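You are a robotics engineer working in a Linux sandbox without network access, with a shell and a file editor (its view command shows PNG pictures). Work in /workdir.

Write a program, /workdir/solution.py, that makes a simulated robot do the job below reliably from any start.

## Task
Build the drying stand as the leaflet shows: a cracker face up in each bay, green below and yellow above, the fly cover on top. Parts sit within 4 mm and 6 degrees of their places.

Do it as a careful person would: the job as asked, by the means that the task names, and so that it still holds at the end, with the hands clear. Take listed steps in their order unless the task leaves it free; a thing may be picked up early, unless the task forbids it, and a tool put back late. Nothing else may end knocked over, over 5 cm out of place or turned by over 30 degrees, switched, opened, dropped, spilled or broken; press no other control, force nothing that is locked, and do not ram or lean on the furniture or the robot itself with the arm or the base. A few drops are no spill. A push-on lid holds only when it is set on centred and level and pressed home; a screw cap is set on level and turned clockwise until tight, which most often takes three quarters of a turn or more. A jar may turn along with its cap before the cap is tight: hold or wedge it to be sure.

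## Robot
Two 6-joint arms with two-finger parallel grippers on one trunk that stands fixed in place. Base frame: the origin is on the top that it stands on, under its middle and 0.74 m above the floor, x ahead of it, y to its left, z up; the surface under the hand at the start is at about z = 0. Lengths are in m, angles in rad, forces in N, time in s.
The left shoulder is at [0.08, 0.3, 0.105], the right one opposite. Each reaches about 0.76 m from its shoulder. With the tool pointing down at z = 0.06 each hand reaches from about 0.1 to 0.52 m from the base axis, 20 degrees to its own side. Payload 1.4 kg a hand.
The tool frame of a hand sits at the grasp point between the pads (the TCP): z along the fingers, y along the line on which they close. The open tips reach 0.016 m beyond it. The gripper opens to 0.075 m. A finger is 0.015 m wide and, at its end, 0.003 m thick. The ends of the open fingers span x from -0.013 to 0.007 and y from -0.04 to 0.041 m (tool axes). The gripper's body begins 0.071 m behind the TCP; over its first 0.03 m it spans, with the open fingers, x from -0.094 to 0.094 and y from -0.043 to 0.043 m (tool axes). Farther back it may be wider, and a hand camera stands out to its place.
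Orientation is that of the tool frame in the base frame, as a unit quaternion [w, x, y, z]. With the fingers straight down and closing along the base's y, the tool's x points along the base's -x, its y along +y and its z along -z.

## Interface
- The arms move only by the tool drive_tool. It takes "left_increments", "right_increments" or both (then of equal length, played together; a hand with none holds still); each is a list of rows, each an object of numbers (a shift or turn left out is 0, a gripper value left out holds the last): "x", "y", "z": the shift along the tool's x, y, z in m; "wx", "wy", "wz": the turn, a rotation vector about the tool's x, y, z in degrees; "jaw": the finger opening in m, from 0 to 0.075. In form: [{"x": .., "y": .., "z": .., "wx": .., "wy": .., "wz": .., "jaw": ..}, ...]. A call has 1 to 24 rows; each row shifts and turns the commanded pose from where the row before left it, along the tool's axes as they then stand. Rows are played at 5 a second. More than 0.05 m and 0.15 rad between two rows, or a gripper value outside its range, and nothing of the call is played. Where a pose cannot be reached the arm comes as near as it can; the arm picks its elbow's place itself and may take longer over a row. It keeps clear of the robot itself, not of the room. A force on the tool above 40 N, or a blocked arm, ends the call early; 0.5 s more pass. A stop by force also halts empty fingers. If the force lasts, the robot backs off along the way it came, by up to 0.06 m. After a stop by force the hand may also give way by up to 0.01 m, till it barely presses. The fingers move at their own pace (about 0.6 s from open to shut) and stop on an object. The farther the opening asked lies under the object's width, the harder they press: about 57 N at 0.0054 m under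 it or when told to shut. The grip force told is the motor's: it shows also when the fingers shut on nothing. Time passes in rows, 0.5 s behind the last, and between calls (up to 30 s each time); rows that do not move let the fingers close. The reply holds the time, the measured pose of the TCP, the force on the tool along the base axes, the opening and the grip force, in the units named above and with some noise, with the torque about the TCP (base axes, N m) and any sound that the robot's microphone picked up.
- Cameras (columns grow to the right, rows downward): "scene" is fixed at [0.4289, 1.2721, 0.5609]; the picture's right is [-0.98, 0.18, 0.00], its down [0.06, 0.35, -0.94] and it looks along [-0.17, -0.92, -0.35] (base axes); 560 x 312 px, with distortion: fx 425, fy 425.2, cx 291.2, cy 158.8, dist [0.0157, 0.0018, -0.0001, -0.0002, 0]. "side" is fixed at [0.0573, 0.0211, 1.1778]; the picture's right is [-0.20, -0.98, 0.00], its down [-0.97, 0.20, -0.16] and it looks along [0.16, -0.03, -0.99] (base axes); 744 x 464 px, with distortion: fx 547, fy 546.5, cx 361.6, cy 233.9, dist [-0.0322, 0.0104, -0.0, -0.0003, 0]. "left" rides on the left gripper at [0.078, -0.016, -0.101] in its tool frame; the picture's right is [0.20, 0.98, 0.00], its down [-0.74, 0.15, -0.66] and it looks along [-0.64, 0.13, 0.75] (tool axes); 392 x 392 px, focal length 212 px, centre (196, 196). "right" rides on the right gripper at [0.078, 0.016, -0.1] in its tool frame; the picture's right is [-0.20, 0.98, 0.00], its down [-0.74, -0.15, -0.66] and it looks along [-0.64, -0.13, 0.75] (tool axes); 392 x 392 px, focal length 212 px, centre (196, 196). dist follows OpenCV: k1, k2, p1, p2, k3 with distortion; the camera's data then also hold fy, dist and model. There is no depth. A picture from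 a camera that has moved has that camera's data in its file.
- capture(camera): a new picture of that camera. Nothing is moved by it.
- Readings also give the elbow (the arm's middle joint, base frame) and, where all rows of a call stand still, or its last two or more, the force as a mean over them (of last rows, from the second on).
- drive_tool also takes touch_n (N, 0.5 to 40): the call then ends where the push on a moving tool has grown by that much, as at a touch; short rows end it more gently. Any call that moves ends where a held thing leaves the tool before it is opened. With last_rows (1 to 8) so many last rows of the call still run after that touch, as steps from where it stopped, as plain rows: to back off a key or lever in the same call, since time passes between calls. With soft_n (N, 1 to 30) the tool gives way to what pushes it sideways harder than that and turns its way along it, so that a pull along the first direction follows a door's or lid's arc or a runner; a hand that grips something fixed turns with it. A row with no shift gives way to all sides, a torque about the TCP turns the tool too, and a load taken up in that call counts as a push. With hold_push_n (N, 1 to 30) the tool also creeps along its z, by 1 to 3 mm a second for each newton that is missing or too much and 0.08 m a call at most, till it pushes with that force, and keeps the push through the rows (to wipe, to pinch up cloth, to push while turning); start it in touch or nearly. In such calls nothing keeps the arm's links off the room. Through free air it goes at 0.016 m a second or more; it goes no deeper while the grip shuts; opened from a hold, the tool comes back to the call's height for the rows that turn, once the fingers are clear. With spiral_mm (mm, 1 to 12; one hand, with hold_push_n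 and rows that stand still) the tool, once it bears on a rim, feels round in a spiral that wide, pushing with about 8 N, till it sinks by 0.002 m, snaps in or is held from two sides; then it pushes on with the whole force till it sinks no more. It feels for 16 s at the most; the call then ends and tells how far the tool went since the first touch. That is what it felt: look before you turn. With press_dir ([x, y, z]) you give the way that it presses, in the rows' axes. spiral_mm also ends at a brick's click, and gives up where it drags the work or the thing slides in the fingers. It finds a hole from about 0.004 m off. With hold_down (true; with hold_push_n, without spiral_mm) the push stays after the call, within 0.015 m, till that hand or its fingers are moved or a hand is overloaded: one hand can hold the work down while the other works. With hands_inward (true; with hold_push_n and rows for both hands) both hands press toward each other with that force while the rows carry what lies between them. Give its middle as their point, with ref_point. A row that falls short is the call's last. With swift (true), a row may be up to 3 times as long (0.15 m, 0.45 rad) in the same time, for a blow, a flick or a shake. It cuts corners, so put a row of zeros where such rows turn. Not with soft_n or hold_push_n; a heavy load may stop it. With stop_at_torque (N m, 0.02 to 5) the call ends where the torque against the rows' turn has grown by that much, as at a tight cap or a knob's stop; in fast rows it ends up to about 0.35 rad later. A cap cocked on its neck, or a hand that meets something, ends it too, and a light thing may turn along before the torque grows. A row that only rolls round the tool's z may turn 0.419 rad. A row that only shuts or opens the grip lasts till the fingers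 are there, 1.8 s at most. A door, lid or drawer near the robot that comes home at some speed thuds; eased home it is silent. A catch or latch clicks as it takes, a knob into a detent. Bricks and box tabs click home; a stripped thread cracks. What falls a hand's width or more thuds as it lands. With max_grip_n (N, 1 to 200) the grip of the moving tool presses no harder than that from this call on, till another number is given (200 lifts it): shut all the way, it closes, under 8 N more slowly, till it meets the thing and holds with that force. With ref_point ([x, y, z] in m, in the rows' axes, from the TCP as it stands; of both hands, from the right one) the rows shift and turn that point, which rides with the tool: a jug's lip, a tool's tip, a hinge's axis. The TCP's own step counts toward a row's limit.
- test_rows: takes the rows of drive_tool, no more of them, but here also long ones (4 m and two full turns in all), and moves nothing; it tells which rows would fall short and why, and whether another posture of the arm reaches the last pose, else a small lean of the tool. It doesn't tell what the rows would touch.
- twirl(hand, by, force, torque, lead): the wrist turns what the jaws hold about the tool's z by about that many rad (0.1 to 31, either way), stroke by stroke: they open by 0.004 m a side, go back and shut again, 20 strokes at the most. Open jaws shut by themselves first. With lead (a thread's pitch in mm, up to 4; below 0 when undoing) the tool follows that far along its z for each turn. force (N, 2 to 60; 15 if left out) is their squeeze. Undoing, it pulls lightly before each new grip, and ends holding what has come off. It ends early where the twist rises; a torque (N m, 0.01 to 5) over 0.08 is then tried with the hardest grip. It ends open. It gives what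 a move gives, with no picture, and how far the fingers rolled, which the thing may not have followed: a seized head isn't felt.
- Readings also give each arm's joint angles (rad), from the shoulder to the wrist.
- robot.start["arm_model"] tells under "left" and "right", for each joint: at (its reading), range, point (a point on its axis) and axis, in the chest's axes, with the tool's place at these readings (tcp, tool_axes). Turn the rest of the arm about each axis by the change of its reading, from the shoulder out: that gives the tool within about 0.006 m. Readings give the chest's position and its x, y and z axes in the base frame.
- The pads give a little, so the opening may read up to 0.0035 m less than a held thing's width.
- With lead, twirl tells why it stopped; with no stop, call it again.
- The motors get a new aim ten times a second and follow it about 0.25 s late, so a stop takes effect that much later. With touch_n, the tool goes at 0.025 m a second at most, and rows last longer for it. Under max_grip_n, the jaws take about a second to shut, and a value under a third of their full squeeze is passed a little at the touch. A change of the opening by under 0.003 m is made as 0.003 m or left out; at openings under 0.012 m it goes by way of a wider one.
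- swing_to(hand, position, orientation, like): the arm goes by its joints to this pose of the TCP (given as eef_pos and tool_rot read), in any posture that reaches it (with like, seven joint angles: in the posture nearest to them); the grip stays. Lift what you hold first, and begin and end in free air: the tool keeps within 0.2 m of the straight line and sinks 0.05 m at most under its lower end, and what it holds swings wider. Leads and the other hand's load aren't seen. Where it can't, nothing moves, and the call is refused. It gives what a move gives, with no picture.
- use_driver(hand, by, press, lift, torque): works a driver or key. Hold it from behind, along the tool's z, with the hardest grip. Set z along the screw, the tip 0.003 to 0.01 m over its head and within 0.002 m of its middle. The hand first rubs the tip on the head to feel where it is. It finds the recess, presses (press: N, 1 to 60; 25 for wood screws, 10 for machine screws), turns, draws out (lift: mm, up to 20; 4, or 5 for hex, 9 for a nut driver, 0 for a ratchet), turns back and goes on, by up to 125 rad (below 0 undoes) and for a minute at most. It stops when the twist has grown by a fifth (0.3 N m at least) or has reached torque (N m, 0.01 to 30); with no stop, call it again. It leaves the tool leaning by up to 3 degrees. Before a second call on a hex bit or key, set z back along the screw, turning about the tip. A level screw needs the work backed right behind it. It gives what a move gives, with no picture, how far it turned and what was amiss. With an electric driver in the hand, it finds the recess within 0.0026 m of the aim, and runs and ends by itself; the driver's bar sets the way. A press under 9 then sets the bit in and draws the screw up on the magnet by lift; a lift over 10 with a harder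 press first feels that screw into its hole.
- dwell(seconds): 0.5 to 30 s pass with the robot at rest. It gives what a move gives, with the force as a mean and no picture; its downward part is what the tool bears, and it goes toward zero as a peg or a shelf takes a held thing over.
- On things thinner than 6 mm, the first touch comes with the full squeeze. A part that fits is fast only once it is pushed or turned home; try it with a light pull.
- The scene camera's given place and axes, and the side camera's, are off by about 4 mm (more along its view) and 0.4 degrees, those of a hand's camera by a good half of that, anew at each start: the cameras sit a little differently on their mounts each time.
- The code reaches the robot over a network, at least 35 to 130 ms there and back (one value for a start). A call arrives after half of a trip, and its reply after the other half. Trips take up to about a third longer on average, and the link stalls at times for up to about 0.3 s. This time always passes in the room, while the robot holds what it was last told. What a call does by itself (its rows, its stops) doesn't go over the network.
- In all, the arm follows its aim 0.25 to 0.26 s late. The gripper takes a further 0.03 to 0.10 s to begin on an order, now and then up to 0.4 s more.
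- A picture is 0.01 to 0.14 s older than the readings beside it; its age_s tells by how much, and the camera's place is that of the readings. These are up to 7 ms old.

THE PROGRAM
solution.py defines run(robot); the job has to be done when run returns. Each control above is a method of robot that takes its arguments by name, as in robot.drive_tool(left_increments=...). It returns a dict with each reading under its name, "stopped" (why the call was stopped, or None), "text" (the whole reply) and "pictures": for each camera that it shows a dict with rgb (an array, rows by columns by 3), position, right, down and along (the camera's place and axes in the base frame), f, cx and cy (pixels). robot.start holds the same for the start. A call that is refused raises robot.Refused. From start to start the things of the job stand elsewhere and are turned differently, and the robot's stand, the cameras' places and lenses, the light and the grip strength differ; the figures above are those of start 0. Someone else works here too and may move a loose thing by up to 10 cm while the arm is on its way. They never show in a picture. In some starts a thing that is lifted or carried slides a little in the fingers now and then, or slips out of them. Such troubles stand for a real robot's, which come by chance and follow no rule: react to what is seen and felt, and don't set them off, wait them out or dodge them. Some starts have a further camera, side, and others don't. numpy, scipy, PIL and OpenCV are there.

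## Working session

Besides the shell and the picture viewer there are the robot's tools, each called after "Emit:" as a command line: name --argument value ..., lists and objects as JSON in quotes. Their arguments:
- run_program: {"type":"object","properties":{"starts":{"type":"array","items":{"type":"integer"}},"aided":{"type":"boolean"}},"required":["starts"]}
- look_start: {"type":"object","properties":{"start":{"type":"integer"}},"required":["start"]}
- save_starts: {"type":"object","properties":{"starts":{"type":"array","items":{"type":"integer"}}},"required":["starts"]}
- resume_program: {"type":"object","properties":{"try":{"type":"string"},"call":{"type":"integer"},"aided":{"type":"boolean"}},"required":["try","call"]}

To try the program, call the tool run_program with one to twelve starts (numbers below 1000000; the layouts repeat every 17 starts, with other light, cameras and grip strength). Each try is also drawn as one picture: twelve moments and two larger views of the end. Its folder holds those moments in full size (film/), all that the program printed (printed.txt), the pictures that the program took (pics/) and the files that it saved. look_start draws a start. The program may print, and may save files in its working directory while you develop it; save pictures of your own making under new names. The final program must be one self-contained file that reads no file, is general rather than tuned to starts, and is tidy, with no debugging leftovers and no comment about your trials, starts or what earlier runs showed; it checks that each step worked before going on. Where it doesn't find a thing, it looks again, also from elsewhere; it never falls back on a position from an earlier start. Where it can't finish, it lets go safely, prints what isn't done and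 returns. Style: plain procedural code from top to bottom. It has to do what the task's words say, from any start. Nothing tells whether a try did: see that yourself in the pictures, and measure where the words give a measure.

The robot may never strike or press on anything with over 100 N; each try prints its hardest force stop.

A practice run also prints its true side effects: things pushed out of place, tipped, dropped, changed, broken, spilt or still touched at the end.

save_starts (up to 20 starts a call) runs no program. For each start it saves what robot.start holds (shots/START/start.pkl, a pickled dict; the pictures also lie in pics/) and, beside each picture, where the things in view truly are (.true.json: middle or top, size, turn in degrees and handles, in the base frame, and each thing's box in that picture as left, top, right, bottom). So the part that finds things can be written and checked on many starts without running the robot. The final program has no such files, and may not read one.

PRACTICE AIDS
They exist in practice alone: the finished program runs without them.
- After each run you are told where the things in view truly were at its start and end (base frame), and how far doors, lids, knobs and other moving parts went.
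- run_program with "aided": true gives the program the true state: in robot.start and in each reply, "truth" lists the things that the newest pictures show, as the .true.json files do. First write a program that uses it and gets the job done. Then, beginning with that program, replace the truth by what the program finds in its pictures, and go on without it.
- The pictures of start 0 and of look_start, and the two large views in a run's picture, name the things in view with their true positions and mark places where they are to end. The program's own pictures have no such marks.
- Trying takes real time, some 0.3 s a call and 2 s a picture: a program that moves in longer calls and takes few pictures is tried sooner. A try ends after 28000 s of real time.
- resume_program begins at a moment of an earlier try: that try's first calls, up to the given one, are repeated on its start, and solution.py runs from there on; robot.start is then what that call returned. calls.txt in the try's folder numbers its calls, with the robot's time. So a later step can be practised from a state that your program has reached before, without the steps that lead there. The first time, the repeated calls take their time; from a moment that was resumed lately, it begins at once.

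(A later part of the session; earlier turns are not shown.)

Emit:
run_program --starts '[22,23,24,25,26,28,29,30,31,32,33,37]' --aided true

```text
start 22: the program ran to its end; ended at 944 s after 672 calls; force stops 0; side effects: none; picture: runs/009_start22/film.png
truly, at the start (base frame, m): drying stand base middle [0.34, -0.156, 0.014], turned -91.0 degrees; bamboo post middle [0.243, -0.061, 0.069], turned -92.0 degrees; bamboo post middle [0.242, -0.116, 0.069], turned -92.0 degrees; bamboo post middle [0.24, -0.171, 0.069], turned -92.0 degrees; bamboo post middle [0.238, -0.226, 0.069], turned -92.0 degrees; purple net frame middle [0.308, -0.399, 0.008], turned 11.0 degrees; small green cracker middle [0.118, -0.093, 0.006], turned 43.0 degrees; small green cracker middle [0.371, 0.181, 0.014], turned -23.0 degrees; small green cracker middle [0.48, 0.217, 0.014], turned 115.0 degrees; red net frame middle [0.395, -0.553, 0.008], turned 2.0 degrees; small yellow cracker middle [0.121, 0.064, 0.006], turned 68.0 degrees; small yellow cracker middle [0.332, 0.091, 0.014], turned -129.0 degrees; small yellow cracker middle [0.466, 0.035, 0.011], turned -150.0 degrees; white fly cover middle [0.482, -0.161, 0.026], turned -88.0 degrees; pink cracker sleeve middle [0.411, 0.293, 0.063], turned -90.0 degrees; green cracker sleeve middle [0.411, 0.375, 0.063], turned -90.0 degrees
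truly, at the end (base frame, m): drying stand base middle [0.34, -0.156, 0.014], turned -91.0 degrees; bamboo post middle [0.372, -0.026, 0.072], turned -61.0 degrees; bamboo post middle [0.314, -0.025, 0.072], turned -76.0 degrees; bamboo post middle [0.308, -0.287, 0.072], turned -121.0 degrees; bamboo post middle [0.366, -0.288, 0.072], turned -122.0 degrees; purple net frame middle [0.34, -0.156, 0.064], turned 89.0 degrees; small green cracker middle [0.338, -0.232, 0.066], turned 59.0 degrees; small green cracker middle [0.34, -0.156, 0.066], turned -53.0 degrees; small green cracker middle [0.342, -0.078, 0.066], turned 70.0 degrees; red net frame middle [0.341, -0.157, 0.12], turned 89.0 degrees; small yellow cracker middle [0.342, -0.155, 0.122], turned -8.0 degrees; small yellow cracker middle [0.342, -0.078, 0.122], turned -99.0 degrees; small yellow cracker middle [0.339, -0.234, 0.122], turned 151.0 degrees; white fly cover middle [0.34, -0.157, 0.154], turned -91.0 degrees; pink cracker sleeve middle [0.411, 0.293, 0.063], turned -90.0 degrees; blue tin top middle [0.283, 0.334, 0.026], turned -90.0 degrees
The drying stand is built.
real 1210 s, cpu 153 s, 263 looks

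start 23: the program ran to its end; ended at 1012 s after 703 calls; force stops 0; side effects: none; picture: runs/009_start23/film.png
truly, at the start (base frame, m): drying stand base middle [0.334, -0.139, 0.014], turned -90.0 degrees; bamboo post middle [0.221, -0.113, 0.069], turned -110.0 degrees; bamboo post middle [0.202, -0.165, 0.069], turned -110.0 degrees; bamboo post middle [0.184, -0.217, 0.069], turned -110.0 degrees; bamboo post middle [0.165, -0.269, 0.069], turned -110.0 degrees; purple net frame middle [0.36, -0.395, 0.008], turned 0.0 degrees; small green cracker middle [0.299, 0.197, 0.013], turned -21.0 degrees; small green cracker middle [0.054, 0.119, 0.006], turned -19.0 degrees; small green cracker middle [0.453, 0.205, 0.013], turned -137.0 degrees; red net frame middle [0.476, -0.572, 0.008], turned -162.0 degrees; small yellow cracker middle [0.165, 0.002, 0.006], turned 23.0 degrees; small yellow cracker middle [0.362, 0.071, 0.014], turned 13.0 degrees; small yellow cracker middle [0.447, 0.076, 0.014], turned 83.0 degrees; white fly cover middle [0.469, -0.172, 0.026], turned 85.0 degrees; pink cracker sleeve middle [0.411, 0.293, 0.063], turned -90.0 degrees; green cracker sleeve middle [0.411, 0.375, 0.063], turned -90.0 degrees
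truly, at the end (base frame, m): drying stand base middle [0.334, -0.139, 0.014], turned -90.0 degrees; bamboo post middle [0.363, -0.27, 0.072], turned -150.0 degrees; bamboo post middle [0.362, -0.009, 0.072], turned -120.0 degrees; bamboo post middle [0.305, -0.271, 0.072], turned 180.0 degrees; bamboo post middle [0.304, -0.008, 0.072], turned -89.0 degrees; purple net frame middle [0.334, -0.139, 0.064], turned 90.0 degrees; small green cracker middle [0.334, -0.137, 0.066], turned -130.0 degrees; small green cracker middle [0.334, -0.216, 0.066], turned 72.0 degrees; small green cracker middle [0.334, -0.063, 0.066], turned -123.0 degrees; red net frame middle [0.334, -0.139, 0.12], turned -90.0 degrees; small yellow cracker middle [0.334, -0.217, 0.122], turned 23.0 degrees; small yellow cracker middle [0.332, -0.06, 0.122], turned 58.0 degrees; small yellow cracker middle [0.334, -0.139, 0.122], turned 114.0 degrees; white fly cover middle [0.334, -0.138, 0.154], turned 90.0 degrees; pink cracker sleeve middle [0.411, 0.293, 0.063], turned -90.0 degrees; blue tin top middle [0.283, 0.334, 0.026], turned -90.0 degrees
The right arm was stopped: stopped in row 5 (right hand): the held thing left the tool; the commanded pose is now the measured one
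The drying stand is built.
real 1296 s, cpu 166 s, 259 looks

start 24: the program ran to its end; ended at 1021 s after 770 calls; force stops 0; side effects: none; picture: runs/009_start24/film.png
truly, at the start (base frame, m): drying stand base middle [0.325, 0.048, 0.014], turned -92.0 degrees; bamboo post middle [0.228, 0.143, 0.069], turned -90.0 degrees; bamboo post middle [0.228, 0.088, 0.069], turned -90.0 degrees; bamboo post middle [0.228, 0.033, 0.069], turned -90.0 degrees; bamboo post middle [0.228, -0.022, 0.069], turned -90.0 degrees; purple net frame middle [0.338, -0.176, 0.008], turned -5.0 degrees; small green cracker middle [0.548, 0.359, 0.006], turned -169.0 degrees; small green cracker middle [0.149, 0.208, 0.006], turned -151.0 degrees; small green cracker middle [0.453, 0.339, 0.014], turned 33.0 degrees; red net frame middle [0.342, -0.378, 0.008], turned -32.0 degrees; small yellow cracker middle [0.144, 0.084, 0.006], turned -35.0 degrees; small yellow cracker middle [0.371, 0.325, 0.014], turned -7.0 degrees; small yellow cracker middle [0.49, 0.239, 0.011], turned 87.0 degrees; white fly cover middle [0.481, 0.038, 0.026], turned -92.0 degrees; cracker board middle [0.368, 0.328, 0.004], turned -86.0 degrees; pink cracker sleeve middle [0.411, 0.493, 0.063], turned -90.0 degrees
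truly, at the end (base frame, m): drying stand base middle [0.325, 0.048, 0.014], turned -92.0 degrees; bamboo post middle [0.359, 0.178, 0.072], turned -62.0 degrees; bamboo post middle [0.291, -0.083, 0.072], turned -122.0 degrees; bamboo post middle [0.301, 0.179, 0.072], turned -17.0 degrees; bamboo post middle [0.349, -0.084, 0.072], turned -107.0 degrees; purple net frame middle [0.325, 0.048, 0.064], turned -92.0 degrees; small green cracker middle [0.325, 0.047, 0.066], turned 118.0 degrees; small green cracker middle [0.328, 0.124, 0.066], turned -119.0 degrees; red net frame middle [0.325, 0.049, 0.12], turned 88.0 degrees; small yellow cracker middle [0.325, 0.049, 0.122], turned 9.0 degrees; small yellow cracker middle [0.328, 0.126, 0.122], turned 7.0 degrees; small yellow cracker middle [0.324, -0.03, 0.122], turned 110.0 degrees; white fly cover middle [0.326, 0.048, 0.154], turned -92.0 degrees; cracker board middle [0.368, 0.328, 0.004], turned -86.0 degrees; pink cracker sleeve middle [0.411, 0.493, 0.063], turned -90.0 degrees; blue tin top middle [0.283, 0.534, 0.026], turned -90.0 degrees
The drying stand is built.
real 1359 s, cpu 182 s, 286 looks

start 25: the program ran to its end; ended at 645 s after 297 calls; force stops 0; side effects: none; picture: runs/009_start25/film.png
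truly, at the start (base frame, m): drying stand base middle [0.337, 0.052, 0.014], turned -87.0 degrees; bamboo post middle [0.184, 0.094, 0.069], turned -80.0 degrees; bamboo post middle [0.193, 0.04, 0.069], turned -80.0 degrees; bamboo post middle [0.203, -0.014, 0.069], turned -80.0 degrees; bamboo post middle [0.212, -0.068, 0.069], turned -80.0 degrees; purple net frame middle [0.376, -0.168, 0.008], turned 0.0 degrees; small green cracker middle [0.234, 0.352, 0.011], turned 159.0 degrees; small green cracker middle [0.341, 0.393, 0.014], turned 30.0 degrees; small green cracker middle [0.612, 0.399, 0.006], turned 102.0 degrees; red net frame middle [0.313, -0.314, 0.008], turned 9.0 degrees; small yellow cracker middle [0.365, 0.286, 0.014], turned -160.0 degrees; small yellow cracker middle [0.078, 0.156, 0.006], turned 155.0 degrees; small yellow cracker middle [0.48, 0.258, 0.012], turned 171.0 degrees; white fly cover middle [0.476, 0.042, 0.026], turned -88.0 degrees; cracker board middle [0.371, 0.343, 0.004], turned -85.0 degrees; pink cracker sleeve middle [0.411, 0.493, 0.063], turned -90.0 degrees
truly, at the end (base frame, m): drying stand base middle [0.337, 0.052, 0.014], turned -87.0 degrees; bamboo post middle [0.359, 0.185, 0.072], turned -30.0 degrees; bamboo post middle [0.186, 0.036, 0.069], turned -80.0 degrees; bamboo post middle [0.194, -0.016, 0.069], turned -80.0 degrees; bamboo post middle [0.374, -0.077, 0.072], turned -101.0 degrees; purple net frame middle [0.376, -0.168, 0.008], turned 0.0 degrees; small green cracker middle [0.234, 0.352, 0.011], turned 159.0 degrees; small green cracker middle [0.341, 0.393, 0.014], turned 30.0 degrees; small green cracker middle [0.612, 0.399, 0.006], turned 102.0 degrees; red net frame middle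 [0.313, -0.314, 0.008], turned 9.0 degrees; small yellow cracker middle [0.365, 0.286, 0.014], turned -160.0 degrees; small yellow cracker middle [0.078, 0.156, 0.006], turned 155.0 degrees; small yellow cracker middle [0.48, 0.258, 0.012], turned 171.0 degrees; white fly cover middle [0.476, 0.042, 0.026], turned -88.0 degrees; cracker board middle [0.371, 0.343, 0.004], turned -85.0 degrees; pink cracker sleeve middle [0.411, 0.493, 0.063], turned -90.0 degrees
Not done: a post part is not in its place, nor are those that follow it.
real 719 s, cpu 93 s, 96 looks

start 26: the program ran to its end; ended at 900 s after 672 calls; force stops 0; side effects: none; picture: runs/009_start26/film.png
truly, at the start (base frame, m): drying stand base middle [0.338, -0.055, 0.014], turned -95.0 degrees; bamboo post middle [0.175, 0.098, 0.069], turned -79.0 degrees; bamboo post middle [0.185, 0.044, 0.069], turned -79.0 degrees; bamboo post middle [0.196, -0.01, 0.069], turned -79.0 degrees; bamboo post middle [0.206, -0.064, 0.069], turned -79.0 degrees; purple net frame middle [0.351, -0.304, 0.008], turned 5.0 degrees; small green cracker middle [0.294, 0.262, 0.014], turned -94.0 degrees; small green cracker middle [0.404, 0.236, 0.014], turned 168.0 degrees; small green cracker middle [0.512, 0.24, 0.012], turned -35.0 degrees; red net frame middle [0.253, -0.482, 0.008], turned -22.0 degrees; small yellow cracker middle [0.155, 0.191, 0.006], turned -124.0 degrees; small yellow cracker middle [0.346, 0.152, 0.014], turned -140.0 degrees; small yellow cracker middle [0.487, 0.134, 0.014], turned 93.0 degrees; white fly cover middle [0.478, -0.04, 0.026], turned -90.0 degrees; pink cracker sleeve middle [0.411, 0.393, 0.063], turned -90.0 degrees; cracker board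 middle [0.375, 0.212, 0.004], turned -94.0 degrees
truly, at the end (base frame, m): drying stand base middle [0.338, -0.055, 0.014], turned -95.0 degrees; bamboo post middle [0.298, -0.183, 0.072], turned -155.0 degrees; bamboo post middle [0.321, 0.078, 0.072], turned -65.0 degrees; bamboo post middle [0.356, -0.188, 0.072], turned -125.0 degrees; bamboo post middle [0.379, 0.073, 0.072], turned -46.0 degrees; purple net frame middle [0.338, -0.055, 0.064], turned 85.0 degrees; small green cracker middle [0.346, 0.021, 0.066], turned -99.0 degrees; small green cracker middle [0.34, -0.056, 0.066], turned 74.0 degrees; small green cracker middle [0.332, -0.133, 0.066], turned -126.0 degrees; red net frame middle [0.338, -0.056, 0.12], turned 85.0 degrees; small yellow cracker middle [0.339, -0.055, 0.122], turned 156.0 degrees; small yellow cracker middle [0.347, 0.023, 0.122], turned -84.0 degrees; small yellow cracker middle [0.332, -0.133, 0.122], turned 88.0 degrees; white fly cover middle [0.338, -0.055, 0.154], turned -95.0 degrees; pink cracker sleeve middle [0.411, 0.393, 0.063], turned -90.0 degrees; blue tin top middle [0.283, 0.434, 0.026], turned -90.0 degrees
The drying stand is built.
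real 1217 s, cpu 159 s, 263 looks

start 28: the program ran to its end; ended at 360 s after 156 calls; force stops 0; side effects: none; picture: runs/009_start28/film.png
truly, at the start (base frame, m): drying stand base middle [0.35, 0.04, 0.014], turned -90.0 degrees; bamboo post middle [0.184, 0.122, 0.069], turned -88.0 degrees; bamboo post middle [0.186, 0.067, 0.069], turned -88.0 degrees; bamboo post middle [0.188, 0.013, 0.069], turned -88.0 degrees; bamboo post middle [0.19, -0.042, 0.069], turned -88.0 degrees; purple net frame middle [0.362, -0.193, 0.008], turned 11.0 degrees; small green cracker middle [0.17, 0.365, 0.01], turned 167.0 degrees; small green cracker middle [0.277, 0.414, 0.014], turned -95.0 degrees; small green cracker middle [0.521, 0.326, 0.006], turned 107.0 degrees; red net frame middle [0.403, -0.382, 0.008], turned 158.0 degrees; small yellow cracker middle [0.188, 0.276, 0.011], turned 44.0 degrees; small yellow cracker middle [0.404, 0.421, 0.014], turned 95.0 degrees; small yellow cracker middle [0.425, 0.277, 0.014], turned -155.0 degrees; white fly cover middle [0.48, 0.053, 0.026], turned -92.0 degrees; cracker board middle [0.322, 0.339, 0.004], turned -79.0 degrees; pink cracker sleeve middle [0.411, 0.493, 0.063], turned -90.0 degrees
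truly, at the end (base frame, m): drying stand base middle [0.35, 0.04, 0.014], turned -90.0 degrees; bamboo post middle [0.193, 0.122, 0.069], turned -96.0 degrees; bamboo post middle [0.186, 0.067, 0.069], turned -89.0 degrees; bamboo post middle [0.188, 0.013, 0.069], turned -90.0 degrees; bamboo post middle [0.19, -0.042, 0.069], turned -89.0 degrees; purple net frame middle [0.362, -0.193, 0.008], turned 11.0 degrees; small green cracker middle [0.17, 0.365, 0.01], turned 167.0 degrees; small green cracker middle [0.277, 0.414, 0.014], turned -95.0 degrees; small green cracker middle [0.521, 0.326, 0.006], turned 107.0 degrees; red net frame middle [0.403, -0.382, 0.008], turned 158.0 degrees; small yellow cracker middle [0.188, 0.276, 0.011], turned 44.0 degrees; small yellow cracker middle [0.404, 0.421, 0.014], turned 95.0 degrees; small yellow cracker middle [0.425, 0.277, 0.014], turned -155.0 degrees; white fly cover middle [0.48, 0.053, 0.026], turned -92.0 degrees; cracker board middle [0.322, 0.339, 0.004], turned -79.0 degrees; pink cracker sleeve middle [0.411, 0.493, 0.063], turned -90.0 degrees
Not done: a post part is not in its place, nor are those that follow it.
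real 440 s, cpu 57 s, 45 looks

start 29: the program ran to its end; ended at 1008 s after 712 calls; force stops 0; side effects: none; picture: runs/009_start29/film.png
truly, at the start (base frame, m): drying stand base middle [0.343, -0.047, 0.014], turned -86.0 degrees; bamboo post middle [0.224, 0.072, 0.069], turned -87.0 degrees; bamboo post middle [0.227, 0.017, 0.069], turned -87.0 degrees; bamboo post middle [0.229, -0.038, 0.069], turned -87.0 degrees; bamboo post middle [0.232, -0.093, 0.069], turned -87.0 degrees; purple net frame middle [0.37, -0.269, 0.008], turned -3.0 degrees; small green cracker middle [0.305, 0.286, 0.014], turned -170.0 degrees; small green cracker middle [0.548, 0.261, 0.006], turned -91.0 degrees; small green cracker middle [0.405, 0.277, 0.014], turned 114.0 degrees; red net frame middle [0.347, -0.489, 0.008], turned -58.0 degrees; small yellow cracker middle [0.125, -0.142, 0.006], turned 19.0 degrees; small yellow cracker middle [0.288, 0.184, 0.014], turned -4.0 degrees; small yellow cracker middle [0.16, 0.238, 0.006], turned -120.0 degrees; white fly cover middle [0.478, -0.04, 0.026], turned -90.0 degrees; pink cracker sleeve middle [0.411, 0.393, 0.063], turned -90.0 degrees; cracker board middle [0.362, 0.227, 0.004], turned -90.0 degrees
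truly, at the end (base frame, m): drying stand base middle [0.343, -0.047, 0.014], turned -86.0 degrees; bamboo post middle [0.306, 0.081, 0.072], turned -86.0 degrees; bamboo post middle [0.323, -0.18, 0.072], turned -177.0 degrees; bamboo post middle [0.363, 0.085, 0.072], turned -56.0 degrees; bamboo post middle [0.381, -0.176, 0.072], turned -116.0 degrees; purple net frame middle [0.344, -0.047, 0.064], turned 94.0 degrees; small green cracker middle [0.338, 0.03, 0.066], turned 165.0 degrees; small green cracker middle [0.35, -0.125, 0.066], turned 138.0 degrees; small green cracker middle [0.346, -0.05, 0.066], turned 28.0 degrees; red net frame middle [0.344, -0.047, 0.12], turned 94.0 degrees; small yellow cracker middle [0.349, -0.126, 0.122], turned 38.0 degrees; small yellow cracker middle [0.34, 0.03, 0.122], turned 45.0 degrees; small yellow cracker middle [0.344, -0.048, 0.122], turned 154.0 degrees; white fly cover middle [0.344, -0.047, 0.154], turned -86.0 degrees; pink cracker sleeve middle [0.411, 0.393, 0.063], turned -90.0 degrees; blue tin top middle [0.283, 0.434, 0.026], turned -90.0 degrees
The right arm was stopped: stopped in row 5 (right hand): the held thing left the tool; the commanded pose is now the measured one
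The drying stand is built.
real 1305 s, cpu 154 s, 264 looks

start 30: the program ran to its end; ended at 380 s after 139 calls; force stops 0; side effects: none; picture: runs/009_start30/film.png
truly, at the start (base frame, m): drying stand base middle [0.276, 0.126, 0.014], turned -89.0 degrees; bamboo post middle [0.164, 0.16, 0.069], turned -86.0 degrees; bamboo post middle [0.169, 0.105, 0.069], turned -86.0 degrees; bamboo post middle [0.173, 0.05, 0.069], turned -86.0 degrees; bamboo post middle [0.177, -0.004, 0.069], turned -86.0 degrees; purple net frame middle [0.296, -0.102, 0.008], turned -3.0 degrees; small green cracker middle [0.139, 0.415, 0.006], turned -31.0 degrees; small green cracker middle [0.32, 0.432, 0.014], turned -22.0 degrees; small green cracker middle [0.227, 0.433, 0.014], turned -14.0 degrees; red net frame middle [0.277, -0.298, 0.008], turned -162.0 degrees; small yellow cracker middle [0.447, 0.406, 0.013], turned 5.0 degrees; small yellow cracker middle [0.031, 0.142, 0.006], turned -17.0 degrees; small yellow cracker middle [0.41, 0.292, 0.012], turned -108.0 degrees; white fly cover middle [0.416, 0.092, 0.026], turned -92.0 degrees; cracker board middle [0.319, 0.389, 0.004], turned -92.0 degrees; pink cracker sleeve middle [0.361, 0.543, 0.063], turned -90.0 degrees
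truly, at the end (base frame, m): drying stand base middle [0.276, 0.126, 0.014], turned -89.0 degrees; bamboo post middle [0.164, 0.16, 0.069], turned -86.0 degrees; bamboo post middle [0.169, 0.105, 0.069], turned -86.0 degrees; bamboo post middle [0.173, 0.05, 0.069], turned -86.0 degrees; bamboo post middle [0.183, 0.002, 0.069], turned -78.0 degrees; purple net frame middle [0.296, -0.102, 0.008], turned -3.0 degrees; small green cracker middle [0.139, 0.415, 0.006], turned -31.0 degrees; small green cracker middle [0.32, 0.432, 0.014], turned -22.0 degrees; small green cracker middle [0.227, 0.433, 0.014], turned -14.0 degrees; red net frame middle [0.277, -0.298, 0.008], turned -162.0 degrees; small yellow cracker middle [0.447, 0.406, 0.013], turned 5.0 degrees; small yellow cracker middle [0.031, 0.142, 0.006], turned -17.0 degrees; small yellow cracker middle [0.41, 0.292, 0.012], turned -108.0 degrees; white fly cover middle [0.416, 0.092, 0.026], turned -92.0 degrees; cracker board middle [0.319, 0.389, 0.004], turned -92.0 degrees; pink cracker sleeve middle [0.361, 0.543, 0.063], turned -90.0 degrees
Not done: a post part is not in its place, nor are those that follow it.
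real 482 s, cpu 75 s, 37 looks

start 31: the program ran to its end; ended at 854 s after 632 calls; force stops 0; side effects: none; picture: runs/009_start31/film.png
truly, at the start (base frame, m): drying stand base middle [0.356, -0.024, 0.014], turned -90.0 degrees; bamboo post middle [0.245, 0.031, 0.069], turned -96.0 degrees; bamboo post middle [0.239, -0.023, 0.069], turned -96.0 degrees; bamboo post middle [0.233, -0.078, 0.069], turned -96.0 degrees; bamboo post middle [0.227, -0.133, 0.069], turned -96.0 degrees; purple net frame middle [0.32, -0.299, 0.008], turned 6.0 degrees; small green cracker middle [0.227, 0.28, 0.013], turned -134.0 degrees; small green cracker middle [0.163, 0.122, 0.006], turned -25.0 degrees; small green cracker middle [0.558, 0.296, 0.006], turned -35.0 degrees; red net frame middle [0.362, -0.493, 0.008], turned 163.0 degrees; small yellow cracker middle [0.152, -0.047, 0.006], turned 125.0 degrees; small yellow cracker middle [0.356, 0.179, 0.014], turned 10.0 degrees; small yellow cracker middle [0.403, 0.266, 0.014], turned 48.0 degrees; white fly cover middle [0.478, -0.04, 0.026], turned -90.0 degrees; pink cracker sleeve middle [0.411, 0.393, 0.063], turned -90.0 degrees; cracker board middle [0.356, 0.222, 0.004], turned -90.0 degrees
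truly, at the end (base frame, m): drying stand base middle [0.356, -0.024, 0.014], turned -90.0 degrees; bamboo post middle [0.385, 0.107, 0.072], turned -75.0 degrees; bamboo post middle [0.385, -0.156, 0.072], turned -135.0 degrees; bamboo post middle [0.327, 0.107, 0.072], turned 0.0 degrees; bamboo post middle [0.327, -0.155, 0.072], turned -105.0 degrees; purple net frame middle [0.356, -0.023, 0.064], turned 90.0 degrees; small green cracker middle [0.356, 0.053, 0.066], turned -105.0 degrees; small green cracker middle [0.356, -0.102, 0.066], turned -56.0 degrees; small green cracker middle [0.359, -0.026, 0.066], turned -124.0 degrees; red net frame middle [0.356, -0.024, 0.12], turned -90.0 degrees; small yellow cracker middle [0.358, -0.101, 0.122], turned 139.0 degrees; small yellow cracker middle [0.357, 0.055, 0.122], turned 55.0 degrees; small yellow cracker middle [0.356, -0.024, 0.122], turned 11.0 degrees; white fly cover middle [0.357, -0.023, 0.154], turned -90.0 degrees; pink cracker sleeve middle [0.411, 0.393, 0.063], turned -90.0 degrees; blue tin top middle [0.283, 0.434, 0.026], turned -90.0 degrees
The drying stand is built.
real 1175 s, cpu 155 s, 246 looks

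start 32: the program ran to its end; ended at 839 s after 553 calls; force stops 0; side effects: none; picture: runs/009_start32/film.png
truly, at the start (base frame, m): drying stand base middle [0.332, -0.152, 0.014], turned -90.0 degrees; bamboo post middle [0.229, -0.111, 0.069], turned -113.0 degrees; bamboo post middle [0.208, -0.161, 0.069], turned -113.0 degrees; bamboo post middle [0.187, -0.212, 0.069], turned -113.0 degrees; bamboo post middle [0.165, -0.263, 0.069], turned -112.0 degrees; purple net frame middle [0.322, -0.368, 0.008], turned -179.0 degrees; small green cracker middle [0.351, 0.159, 0.014], turned -96.0 degrees; small green cracker middle [0.064, 0.127, 0.006], turned -118.0 degrees; small green cracker middle [0.451, 0.216, 0.012], turned -93.0 degrees; red net frame middle [0.439, -0.588, 0.008], turned 45.0 degrees; small yellow cracker middle [0.271, 0.079, 0.014], turned -60.0 degrees; small yellow cracker middle [0.538, 0.125, 0.006], turned 62.0 degrees; small yellow cracker middle [0.082, -0.096, 0.006], turned 104.0 degrees; white fly cover middle [0.465, -0.134, 0.026], turned -94.0 degrees; pink cracker sleeve middle [0.411, 0.293, 0.063], turned -90.0 degrees; green cracker sleeve middle [0.411, 0.375, 0.063], turned -90.0 degrees
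truly, at the end (base frame, m): drying stand base middle [0.332, -0.152, 0.014], turned -90.0 degrees; bamboo post middle [0.36, -0.021, 0.072], turned -90.0 degrees; bamboo post middle [0.361, -0.283, 0.072], turned -60.0 degrees; bamboo post middle [0.302, -0.021, 0.072], turned -60.0 degrees; bamboo post middle [0.303, -0.283, 0.072], turned -105.0 degrees; purple net frame middle [0.332, -0.151, 0.064], turned -90.0 degrees; small green cracker middle [0.351, 0.159, 0.014], turned -96.0 degrees; small green cracker middle [0.064, 0.127, 0.006], turned -118.0 degrees; small green cracker middle [0.451, 0.216, 0.012], turned -93.0 degrees; red net frame middle [0.439, -0.588, 0.008], turned 45.0 degrees; small yellow cracker middle [0.271, 0.079, 0.014], turned -60.0 degrees; small yellow cracker middle [0.538, 0.125, 0.006], turned 62.0 degrees; small yellow cracker middle [0.082, -0.096, 0.006], turned 104.0 degrees; white fly cover middle [0.465, -0.134, 0.026], turned -94.0 degrees; pink cracker sleeve middle [0.411, 0.293, 0.063], turned -90.0 degrees; blue tin top middle [0.283, 0.334, 0.026], turned -90.0 degrees
Not done: a green part is not in its place, nor are those that follow it.
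real 941 s, cpu 82 s, 168 looks

start 33: the program ran to its end; ended at 1048 s after 746 calls; force stops 0; side effects: none; picture: runs/009_start33/film.png
truly, at the start (base frame, m): drying stand base middle [0.352, 0.054, 0.014], turned -92.0 degrees; bamboo post middle [0.25, 0.171, 0.069], turned -92.0 degrees; bamboo post middle [0.248, 0.116, 0.069], turned -92.0 degrees; bamboo post middle [0.247, 0.061, 0.069], turned -92.0 degrees; bamboo post middle [0.245, 0.006, 0.069], turned -92.0 degrees; purple net frame middle [0.372, -0.169, 0.008], turned -4.0 degrees; small green cracker middle [0.199, 0.376, 0.014], turned 143.0 degrees; small green cracker middle [0.317, 0.389, 0.014], turned -25.0 degrees; small green cracker middle [0.537, 0.393, 0.006], turned -8.0 degrees; red net frame middle [0.29, -0.328, 0.008], turned -15.0 degrees; small yellow cracker middle [0.116, 0.064, 0.006], turned -98.0 degrees; small yellow cracker middle [0.28, 0.305, 0.014], turned -13.0 degrees; small yellow cracker middle [0.394, 0.296, 0.014], turned 75.0 degrees; white fly cover middle [0.479, 0.029, 0.026], turned -89.0 degrees; cracker board middle [0.314, 0.346, 0.004], turned -95.0 degrees; pink cracker sleeve middle [0.411, 0.493, 0.063], turned -90.0 degrees
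truly, at the end (base frame, m): drying stand base middle [0.352, 0.054, 0.014], turned -92.0 degrees; bamboo post middle [0.386, 0.184, 0.072], turned -66.0 degrees; bamboo post middle [0.319, -0.076, 0.072], turned -154.0 degrees; bamboo post middle [0.327, 0.186, 0.072], turned -13.0 degrees; bamboo post middle [0.377, -0.078, 0.072], turned -135.0 degrees; purple net frame middle [0.353, 0.055, 0.064], turned 88.0 degrees; small green cracker middle [0.352, 0.054, 0.066], turned 126.0 degrees; small green cracker middle [0.354, 0.131, 0.066], turned -41.0 degrees; red net frame middle [0.351, 0.054, 0.12], turned 88.0 degrees; small yellow cracker middle [0.349, -0.022, 0.122], turned -161.0 degrees; small yellow cracker middle [0.357, 0.132, 0.122], turned -30.0 degrees; small yellow cracker middle [0.353, 0.055, 0.122], turned 28.0 degrees; white fly cover middle [0.353, 0.053, 0.154], turned -92.0 degrees; cracker board middle [0.314, 0.346, 0.004], turned -95.0 degrees; pink cracker sleeve middle [0.411, 0.493, 0.063], turned -90.0 degrees; post holder middle [0.247, 0.089, 0.01], turned -92.0 degrees
The drying stand is built.
real 1402 s, cpu 211 s, 283 looks

start 37: the program ran to its end; ended at 991 s after 730 calls; force stops 0; side effects: none; picture: runs/009_start37/film.png
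truly, at the start (base frame, m): drying stand base middle [0.333, -0.149, 0.014], turned -94.0 degrees; bamboo post middle [0.192, -0.081, 0.069], turned -82.0 degrees; bamboo post middle [0.2, -0.135, 0.069], turned -82.0 degrees; bamboo post middle [0.208, -0.19, 0.069], turned -82.0 degrees; bamboo post middle [0.215, -0.244, 0.069], turned -82.0 degrees; purple net frame middle [0.346, -0.369, 0.008], turned 1.0 degrees; small green cracker middle [0.082, 0.158, 0.006], turned -120.0 degrees; small green cracker middle [0.364, 0.2, 0.014], turned 163.0 degrees; small green cracker middle [0.518, 0.207, 0.012], turned -73.0 degrees; red net frame middle [0.396, -0.541, 0.008], turned 165.0 degrees; small yellow cracker middle [0.277, 0.057, 0.014], turned -104.0 degrees; small yellow cracker middle [0.11, -0.014, 0.006], turned -84.0 degrees; small yellow cracker middle [0.487, 0.053, 0.014], turned -107.0 degrees; white fly cover middle [0.478, -0.14, 0.026], turned -90.0 degrees; pink cracker sleeve middle [0.411, 0.293, 0.063], turned -90.0 degrees; green cracker sleeve middle [0.411, 0.375, 0.063], turned -90.0 degrees
truly, at the end (base frame, m): drying stand base middle [0.333, -0.149, 0.014], turned -94.0 degrees; bamboo post middle [0.371, -0.021, 0.072], turned -50.0 degrees; bamboo post middle [0.314, -0.016, 0.072], turned -5.0 degrees; bamboo post middle [0.294, -0.278, 0.072], turned -125.0 degrees; bamboo post middle [0.351, -0.282, 0.072], turned -109.0 degrees; purple net frame middle [0.333, -0.149, 0.064], turned 85.0 degrees; small green cracker middle [0.333, -0.149, 0.066], turned 178.0 degrees; small green cracker middle [0.338, -0.072, 0.066], turned 8.0 degrees; small green cracker middle [0.326, -0.227, 0.066], turned 172.0 degrees;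 red net frame middle [0.332, -0.148, 0.12], turned -94.0 degrees; small yellow cracker middle [0.338, -0.071, 0.122], turned -93.0 degrees; small yellow cracker middle [0.327, -0.227, 0.122], turned 151.0 degrees; small yellow cracker middle [0.333, -0.149, 0.122], turned -66.0 degrees; white fly cover middle [0.332, -0.149, 0.154], turned -95.0 degrees; pink cracker sleeve middle [0.411, 0.293, 0.063], turned -90.0 degrees; blue tin top middle [0.283, 0.334, 0.026], turned -90.0 degrees
The drying stand is built.
real 1310 s, cpu 153 s, 276 looks
```

```bash
cd /workdir; for d in runs/009_*; do echo "== $d"; grep "search\|-> False\|FAILED\|SOUND\|MOVED\|GONE\|JUMP\|STOPPED\|Error" $d/log.txt | cut -c1-130 | head -12; done
```

```text
== runs/009_start22
305 t424 exam GONE 123r green 0 49/0.08 d(0.0,0.0,0.0) r(0.0,-0.0,-0.0) truth[0.141, -0.037, 0.006] err(-23.0,-56.5,-0.4) tilt 2.3
306 t426 << take green 0 right lean-7 spin2 jaw75 room45 q(1.2,-0.1,2.3,0.8,0.0,0.7) -> False cpu1.1
306 t426 >> search green 0
313 t446 << search green 0 -> True cpu1.1
430 t602 exam 165r 166l green 2 43/1.00 44/0.76 d(4.4,2.0,1.5) r(0.0,0.7,-0.1) truth[0.347, -0.075, 0.124] err(-0.8,0.7,0.1) tilt 
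644 t895 exam 252r cover 86/0.93 d(-0.1,-7.0,0.0) r(0.0,0.0,-0.4) truth[0.482, -0.161, 0.026] err(0.6,-7.7,0.0) tilt 0.0/0 yaw0.5 
648 t901 exam 253r cover 78/0.88 d(2.3,2.8,0.7) r(0.3,-0.7,0.0) truth[0.48, -0.162, 0.068] err(0.4,-4.8,0.9) tilt 0.1/1 yaw0.5 JUM
653 t911 exam 254l 255r cover 167/0.85 79/0.50 d(0.9,5.9,-0.4) r(0.4,-1.2,0.1) truth[0.342, -0.152, 0.2] err(-0.8,-0.3,-0.0) tilt 
== runs/009_start23
283 t390 exam 109r green 0 72/0.84 d(-2.1,2.7,-0.2) r(0.0,-0.1,-0.0) truth[0.054, 0.119, 0.006] err(0.7,1.7,0.1) tilt 1.4/0 JUMP
392 t546 exam 148r 149l green 2 21/0.79 45/0.87 d(0.9,0.7,-3.9) r(-0.2,-0.1,-0.0) truth[0.336, -0.066, 0.11] err(0.8,2.0,-0.2) til
432 t599 STOPPED stopped in row 5 (right hand): the held thing left the tool; the commanded pose is now the measured one
432 t599   glide r by (0.0,0.0,36.0) err (2.3,-1.3,-4.5) (-0.14,-0.50,0.06) F (-0,-0,0) jaw 0.0 FAILED
432 t599 << take red right lean-15 spin0 jaw26 room45 q(-0.5,0.8,1.2,1.1,-0.2,-0.8) -> False cpu1.0
432 t599 >> search red
436 t614 << look_for red -> False cpu0.8
439 t624 << search red -> True cpu2.6
604 t851 exam 226r 227l yellow 1 15/0.59 62/0.88 d(2.4,-1.8,-1.8) r(-0.8,-1.0,-0.1) truth[0.336, -0.06, 0.169] err(1.4,-0.8,-1.0) 
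636 t902 exam 238r cover 92/0.59 d(10.5,-0.0,0.0) r(0.0,0.0,-0.6) truth[0.473, -0.227, 0.026] err(6.0,54.6,0.0) tilt 0.0/0 yaw-0.5
637 t904 << take cover right lean-38 spin0 jaw48 room45 q(0.2,0.5,1.5,1.0,-0.6,-1.3) -> False cpu1.0
655 t925 << take cover right lean-22 spin23 jaw48 room45 q(0.3,0.6,1.4,1.0,-0.3,-0.9) -> False cpu1.0
== runs/009_start24
221 t296 << plan_move  -> False cpu2.1
== runs/009_start25
88 t156 exam GONE 33l post 3 17/0.35 d(0.1,0.1,-0.0) r(-0.0,0.0,0.0) truth[0.173, 0.102, 0.069] err(10.8,-7.5,-0.0) tilt 0.2/12 lo
89 t157 << take post 3 left lean15 spin20 jaw40 room55 q(-0.7,-0.1,2.1,1.1,0.2,-1.4) -> False cpu0.9
89 t157 >> search holder
97 t178 << search holder -> True cpu1.7
97 t178 >> search holder
103 t196 << search holder -> True cpu1.4
110 t206 exam 39l post 3 29/0.84 d(3.0,-0.6,-0.0) r(0.1,0.2,-0.0) truth[0.186, 0.095, 0.069] err(1.0,0.0,-0.0) tilt 0.4/2 JUMP low
115 t211 exam 41l post 3 42/0.79 d(-3.7,-0.6,0.0) r(-0.0,-0.2,0.0) truth[0.183, 0.094, 0.069] err(-0.9,0.0,-0.0) tilt 0.2/1 JUMP l
146 t245 >> search holder
155 t270 << search holder -> True cpu1.4
155 t270 >> search holder
161 t288 << search holder -> True cpu1.2
== runs/009_start26
41 t102 exam GONE 14l post 0 33/0.28 d(-0.0,-0.1,0.0) r(-0.0,-0.0,0.0) truth[0.196, -0.069, 0.069] err(9.3,4.3,-0.0) tilt 0.2/11 l
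42 t104 << take post 0 left lean-15 spin13 jaw40 room55 q(-1.2,0.4,1.5,1.0,-0.0,-0.1) -> False cpu0.8
42 t104 >> search holder
50 t129 << search holder -> True cpu2.9
334 t452 exam 131r 132l green 0 40/0.92 50/0.89 d(-0.8,-3.3,-0.8) r(-0.1,0.1,-0.2) truth[0.334, -0.134, 0.112] err(-0.2,-1.2,0.3) 
== runs/009_start28
41 t101 exam GONE 14l post 3 16/0.31 d(0.2,-0.1,-0.0) r(-0.0,0.1,-0.0) truth[0.174, 0.128, 0.069] err(9.4,-6.4,-0.0) tilt 0.1/12 l
42 t102 << take post 3 left lean15 spin21 jaw40 room55 q(-0.6,-0.2,2.2,1.1,0.3,-1.4) -> False cpu0.6
42 t102 >> search holder
50 t126 << search holder -> True cpu2.4
50 t126 >> search holder
56 t144 << search holder -> True cpu1.6
62 t154 exam GONE 20l post 3 28/0.32 d(0.0,-0.0,0.0) r(0.0,-0.0,-0.0) truth[0.193, 0.122, 0.069] err(-8.3,-0.5,-0.0) tilt 0.1/9 lo
63 t156 << take post 3 left lean15 spin21 jaw40 room65 q(-0.5,-0.2,2.2,1.1,0.3,-1.4) -> False cpu1.1
63 t156 >> search holder
71 t178 << search holder -> True cpu1.8
77 t188 exam GONE 24l post 3 16/0.26 d(0.0,0.1,0.0) r(0.0,-0.0,-0.0) truth[0.193, 0.122, 0.069] err(-7.8,-0.5,-0.0) tilt 0.1/9 low
78 t189 << take post 3 left lean15 spin21 jaw40 room65 q(-0.5,-0.2,2.2,1.1,0.3,-1.4) -> False cpu0.9
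== runs/009_start29
220 t310 << plan_move  -> False cpu2.2
271 t374 STOPPED stopped in row 5 (right hand): the held thing left the tool; the commanded pose is now the measured one
271 t374   glide r by (0.0,0.0,36.0) err (0.6,0.6,1.9) (-0.10,0.05,-0.04) F (0,0,0) jaw 0.0 FAILED
271 t374 << take purple right lean-15 spin1 jaw26 room45 q(-0.1,0.5,1.6,0.9,0.2,0.8) -> False cpu0.8
271 t374 >> search purple
278 t396 << search purple -> True cpu1.4
298 t424 exam 111r purple 156/0.96 d(-1.3,1.7,-4.4) r(0.4,0.8,0.4) truth[0.344, -0.048, 0.158] err(-1.1,0.7,0.5) tilt 0.6/1 yaw0.4
422 t574 >> search green 1
430 t600 << search green 1 -> True cpu1.1
691 t975 exam 255r 256l cover 159/0.82 86/0.80 d(-1.0,-3.1,-0.2) r(-0.0,0.3,0.2) truth[0.344, -0.052, 0.201] err(-1.5,0.0,0.4) til
== runs/009_start30
41 t105 exam GONE 14l post 0 21/0.36 d(-0.2,0.1,-0.0) r(-0.0,0.0,-0.0) truth[0.166, -0.008, 0.069] err(12.2,2.6,-0.0) tilt 0.1/12 
42 t107 << take post 0 left lean-15 spin13 jaw40 room55 q(-1.2,0.1,1.8,0.9,0.0,-0.1) -> False cpu0.7
42 t107 >> search holder
50 t131 << search holder -> True cpu3.0
54 t144 exam GONE 17l post 0 28/0.27 d(0.5,0.1,0.0) r(0.0,-0.0,0.1) truth[0.186, 0.0, 0.068] err(-8.0,-5.3,1.0) tilt 0.1/11 low po
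55 t146 << take post 0 left lean-15 spin13 jaw40 room55 q(-1.2,0.1,1.8,0.9,0.0,-0.1) -> False cpu4.1
55 t146 >> search holder
63 t172 << search holder -> True cpu2.8
67 t183 exam GONE 20l post 0 30/0.36 d(0.3,0.0,0.0) r(0.0,-0.0,0.0) truth[0.186, 0.001, 0.068] err(-7.8,-6.3,1.0) tilt 0.1/11 low 
68 t185 << take post 0 left lean-15 spin13 jaw40 room55 q(-1.2,0.1,1.8,0.9,0.0,-0.1) -> False cpu3.0
68 t185 >> search holder
76 t208 << search holder -> True cpu2.2
== runs/009_start31
375 t487 exam 147l green 2 59/0.98 d(-0.7,2.6,2.1) r(-0.0,0.1,0.2) truth[0.228, 0.28, 0.06] err(-0.6,3.8,3.0) tilt 13.3/14 JUMP
381 t500 exam 148r 149l green 2 22/0.82 52/0.88 d(-0.1,-1.8,-3.1) r(-0.3,0.0,-0.1) truth[0.356, 0.049, 0.108] err(-0.8,0.9,-1.0) t
428 t561 exam 165l 166r red 148/0.97 136/0.90 d(-0.2,-0.2,-4.5) r(0.4,0.3,0.3) truth[0.356, -0.026, 0.161] err(0.1,0.1,-0.5) tilt 
522 t686 exam 203r 204l yellow 2 40/0.81 61/0.69 d(1.5,-1.9,-2.4) r(-0.1,-0.1,0.0) truth[0.359, -0.024, 0.165] err(-0.4,-0.2,-0.2)
598 t795 exam 235r cover 84/0.88 d(-0.5,-7.1,0.0) r(0.0,0.0,-0.4) truth[0.478, -0.04, 0.026] err(-0.6,-6.7,0.0) tilt 0.0/0 yaw0.2 
609 t816 exam 237l 238r cover 211/0.87 84/0.71 d(0.1,6.1,-0.7) r(0.3,-1.8,-0.0) truth[0.359, -0.02, 0.202] err(-1.6,-0.7,0.6) tilt
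== runs/009_start32
331 t441 << take green 0 right lean-7 spin1 jaw75 room45 q(1.5,0.6,1.3,1.1,0.1,1.3) -> False cpu0.8
331 t441 >> search green 0
338 t464 << search green 0 -> True cpu0.9
362 t494 << take green 0 right lean-7 spin1 jaw75 room45 q(1.5,0.7,1.3,1.1,0.1,1.3) -> False cpu0.7
362 t494 >> search green 0
369 t517 << search green 0 -> True cpu1.1
393 t547 << take green 0 right lean0 spin0 jaw75 room45 q(1.5,0.7,1.3,1.1,-0.0,1.5) -> False cpu0.9
393 t547 >> search green 0
402 t577 << search green 0 -> True cpu1.2
426 t608 << take green 0 right lean0 spin0 jaw75 room45 q(1.5,0.7,1.3,1.1,-0.0,1.5) -> False cpu0.8
426 t608 >> search green 0
433 t631 << search green 0 -> True cpu1.1
== runs/009_start33
220 t298 << plan_move  -> False cpu2.4
300 t390 exam 116r purple 143/0.89 d(1.1,-0.7,1.9) r(-3.1,-1.0,0.1) truth[0.353, 0.055, 0.113] err(0.3,-1.4,0.2) tilt 3.2/3 yaw0.1
303 t394 exam 117r purple 142/0.93 d(0.4,-0.5,0.2) r(-6.1,-0.4,-0.2) truth[0.353, 0.055, 0.107] err(0.8,-1.9,-0.5) tilt 6.0/5 yaw-
306 t398 exam 118r purple 141/0.90 d(0.6,-3.8,-0.1) r(-1.8,0.5,0.0) truth[0.348, 0.057, 0.094] err(0.7,-5.3,0.2) tilt 2.1/2 yaw0.0
425 t572 exam 162l green 2 58/0.95 d(-1.9,3.2,4.3) r(0.4,0.2,-0.1) truth[0.316, 0.389, 0.069] err(-0.7,4.4,5.2) tilt 0.8/0 JUMP
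551 t730 >> search yellow 2
559 t758 << search yellow 2 -> True cpu1.3
562 t766 exam GONE 215r yellow 0 70/0.00 d(-0.0,-0.0,0.0) r(-0.0,0.0,0.0) truth[0.142, 0.155, 0.006] err(-25.1,-91.2,0.2) tilt 0.7
563 t768 << take yellow 0 right lean-15 spin9 jaw75 room45 q(1.4,0.4,1.8,0.8,-0.2,-0.9) -> False cpu0.3
563 t768 >> search yellow 0
570 t789 << search yellow 0 -> True cpu1.0
725 t1012 exam 274r 275l cover 239/0.69 83/0.78 d(-1.3,-4.8,-0.3) r(-0.0,-0.8,-0.2) truth[0.353, 0.051, 0.197] err(-1.2,-0.9,0.8) 
== runs/009_start37
318 t424 exam 126l green 2 45/0.90 d(-3.9,-12.3,2.8) r(-0.0,0.1,-0.0) truth[0.518, 0.207, 0.012] err(-6.4,-9.9,2.9) tilt 11.8/13 J
319 t426 << take green 2 left lean-38 spin23 jaw75 room45 q(-0.3,0.7,1.3,1.1,-0.5,-1.5) -> False cpu0.7
325 t434 exam 128l green 2 43/0.88 d(0.8,3.0,-0.7) r(0.0,-0.0,0.0) truth[0.518, 0.207, 0.012] err(-4.8,-4.1,1.6) tilt 11.8/13 JUMP
348 t466 exam 132r 133l green 2 45/0.96 42/0.95 d(0.3,-3.9,-3.1) r(-0.1,0.2,0.0) truth[0.327, -0.231, 0.11] err(0.8,0.4,-0.0) tilt
```

```bash
cd /workdir; ls runs/009_start32 | grep -v "^[os][0-9]"; ls runs/009_start32/film | head -30 | tr '\n' ' '; grep -A22 ">> take green 0" runs/009_start32/log.txt | head -24 | cut -c1-170; echo; grep -A32 ">> leave purple" runs/009_start33/log.txt | tail -33 | cut -c1-170 | grep -v "glide" | head -20
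```

```text
calls.txt
film
film.png
log.txt
pics
printed.txt
solution.py
00_0s.png 01_25s.png 02_63s.png 03_109s.png 04_154s.png 05_195s.png 06_273s.png 07_336s.png 08_464s.png 09_577s.png 10_756s.png 11_839s.png 304 t404 >> take green 0 right lean-7 spin1 jaw75 room45 q(1.5,0.6,1.3,1.1,0.1,1.3)
305 t412 << travel l(0.0,-0.6,1.5,1.2,0.0,0.0) -> True cpu0.0
308 t418 << travel r(1.5,0.6,1.2,1.2,0.1,1.3) -> True cpu0.2
309 t420 << set_jaw r 75 -> 3.8/0N 74.9/0N cpu0.0
310 t420 exam 123r green 0 71/0.97 d(-0.8,1.5,0.0) r(0.0,-0.1,-0.0) truth[0.064, 0.127, 0.006] err(-0.8,0.1,-0.3) tilt 0.3/0
311 t421   glide r by (-2.4,2.0,-22.1) err (1.6,-0.2,11.4) (0.31,0.49,0.09) F (0,0,1) jaw 74.9 
312 t422   glide r by (-1.6,0.2,-11.4) err (1.6,-0.2,11.4) (0.31,0.49,0.09) F (0,0,1) jaw 74.9 
313 t422   glide r by (-1.6,0.2,-11.4) err (1.2,-0.5,10.0) (0.20,0.47,0.08) F (-0,0,0) jaw 74.9 
314 t423   glide r by (-1.2,0.5,-10.0) err (1.2,-0.5,9.9) (0.20,0.47,0.08) F (1,1,0) jaw 74.9 
315 t424   glide r by (-1.2,0.5,-9.9) err (1.2,-0.5,9.9) (0.20,0.47,0.08) F (-1,-1,1) jaw 74.9 
316 t424 exam 124r green 0 72/0.94 d(-0.1,0.1,0.1) r(-0.0,-0.1,-0.0) truth[0.064, 0.127, 0.006] err(-1.0,0.1,-0.1) tilt 0.3/0
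317 t425   glide r by (-1.1,0.3,-19.8) err (1.1,-0.6,19.6) (0.18,0.56,0.11) F (0,0,0) jaw 74.9 
318 t426   glide r by (-1.1,0.6,-19.6) err (1.1,-0.6,19.6) (0.18,0.56,0.11) F (0,-1,1) jaw 74.9 
319 t427   glide r by (-1.1,0.6,-19.6) err (1.1,-0.7,19.6) (0.18,0.56,0.11) F (-0,1,1) jaw 74.9 
320 t428   glide r by (-1.1,0.7,-19.6) err (1.1,-0.7,19.6) (0.18,0.56,0.11) F (0,-0,1) jaw 74.9 
321 t429   glide r by (-1.1,0.7,-19.6) err (1.1,-0.7,19.5) (0.18,0.56,0.11) F (-0,-0,0) jaw 74.9 
322 t429 exam 125r green 0 73/0.92 d(-0.1,0.1,0.1) r(0.0,-0.1,-0.0) truth[0.064, 0.127, 0.006] err(-1.1,0.1,-0.0) tilt 0.3/0
323 t430   glide r by (-1.1,0.4,-33.6) err (1.0,-0.7,33.3) (0.19,0.63,0.09) F (0,0,-0) jaw 74.9 
324 t430   glide r by (-1.0,0.7,-33.3) err (1.0,-0.7,33.3) (0.18,0.64,0.21) F (1,0,0) jaw 74.9 
325 t431   glide r by (-1.0,0.7,-33.3) err (1.0,-0.7,33.2) (0.18,0.64,0.21) F (0,-0,-0) jaw 74.9 
326 t432   glide r by (-1.0,0.7,-33.2) err (1.0,-0.7,33.2) (0.18,0.64,0.21) F (1,-0,0) jaw 74.9 
327 t433   glide r by (-1.0,0.7,-33.2) err (1.0,-0.8,33.2) (0.18,0.64,0.21) F (1,1,1) jaw 74.9 
328 t433 exam 126r green 0 72/0.96 d(-0.1,0.1,0.1) r(0.0,-0.1,-0.0) truth[0.064, 0.127, 0.006] err(-1.2,0.2,0.1) tilt 0.4/0
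--

275 t362 >> leave purple right lean-22 spin0 jaw26 room95 q(0.9,0.5,1.4,0.9,-0.2,-0.6)
278 t372 << travel r(0.9,0.5,1.0,1.3,-0.2,-0.6) -> True cpu0.8
279 t372 exam 110r purple 141/0.95 d(0.6,0.2,-0.2) r(-0.7,0.3,-0.1) truth[0.353, 0.059, 0.165] err(0.6,-1.8,-0.3) tilt 1.0/1 yaw-0.3
286 t379 exam 111r purple 141/0.91 d(0.6,0.4,0.2) r(-0.1,-0.1,-0.1) truth[0.353, 0.056, 0.156] err(0.5,-1.6,-0.2) tilt 0.2/1 yaw-0.2 low yellow 1 25/0.34
289 t381 exam 112r purple 142/0.90 d(0.0,0.4,-0.0) r(-0.1,-0.1,-0.1) truth[0.352, 0.056, 0.147] err(0.7,-1.4,0.0) tilt 0.4/1 yaw-1.0 low yellow 1 25/0.31
292 t384 exam 113r purple 144/0.90 d(0.0,0.4,-0.2) r(-0.1,0.0,-0.0) truth[0.35, 0.056, 0.135] err(1.2,-1.5,-0.2) tilt 0.1/1 yaw-0.9 low yellow 1 25/0.32
294 t386 exam 114r purple 145/0.92 d(0.2,0.6,0.1) r(0.0,-0.1,-0.1) truth[0.352, 0.057, 0.127] err(0.3,-2.0,-0.3) tilt 0.3/1 yaw-1.0 low yellow 1 25/0.35
297 t388 exam 115r purple 147/0.91 d(0.2,0.7,0.5) r(0.0,-0.0,-0.0) truth[0.352, 0.056, 0.121] err(0.5,-2.2,-0.2) tilt 0.3/1 yaw-1.0 low yellow 1 24/0.39
300 t390 exam 116r purple 143/0.89 d(1.1,-0.7,1.9) r(-3.1,-1.0,0.1) truth[0.353, 0.055, 0.113] err(0.3,-1.4,0.2) tilt 3.2/3 yaw0.1 JUMP low yellow 1 24/0.33
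303 t394 exam 117r purple 142/0.93 d(0.4,-0.5,0.2) r(-6.1,-0.4,-0.2) truth[0.353, 0.055, 0.107] err(0.8,-1.9,-0.5) tilt 6.0/5 yaw-0.1 JUMP low yellow 1 24/0.31
306 t398 exam 118r purple 141/0.90 d(0.6,-3.8,-0.1) r(-1.8,0.5,0.0) truth[0.348, 0.057, 0.094] err(0.7,-5.3,0.2) tilt 2.1/2 yaw0.0 JUMP low yellow 1 22/0.38
309 t401 exam 119r purple 141/0.91 d(0.5,-0.1,0.6) r(-0.1,-0.0,-0.2) truth[0.351, 0.06, 0.088] err(0.9,-5.8,0.1) tilt 0.0/0 yaw-0.1 low yellow 1 22/0.39
```

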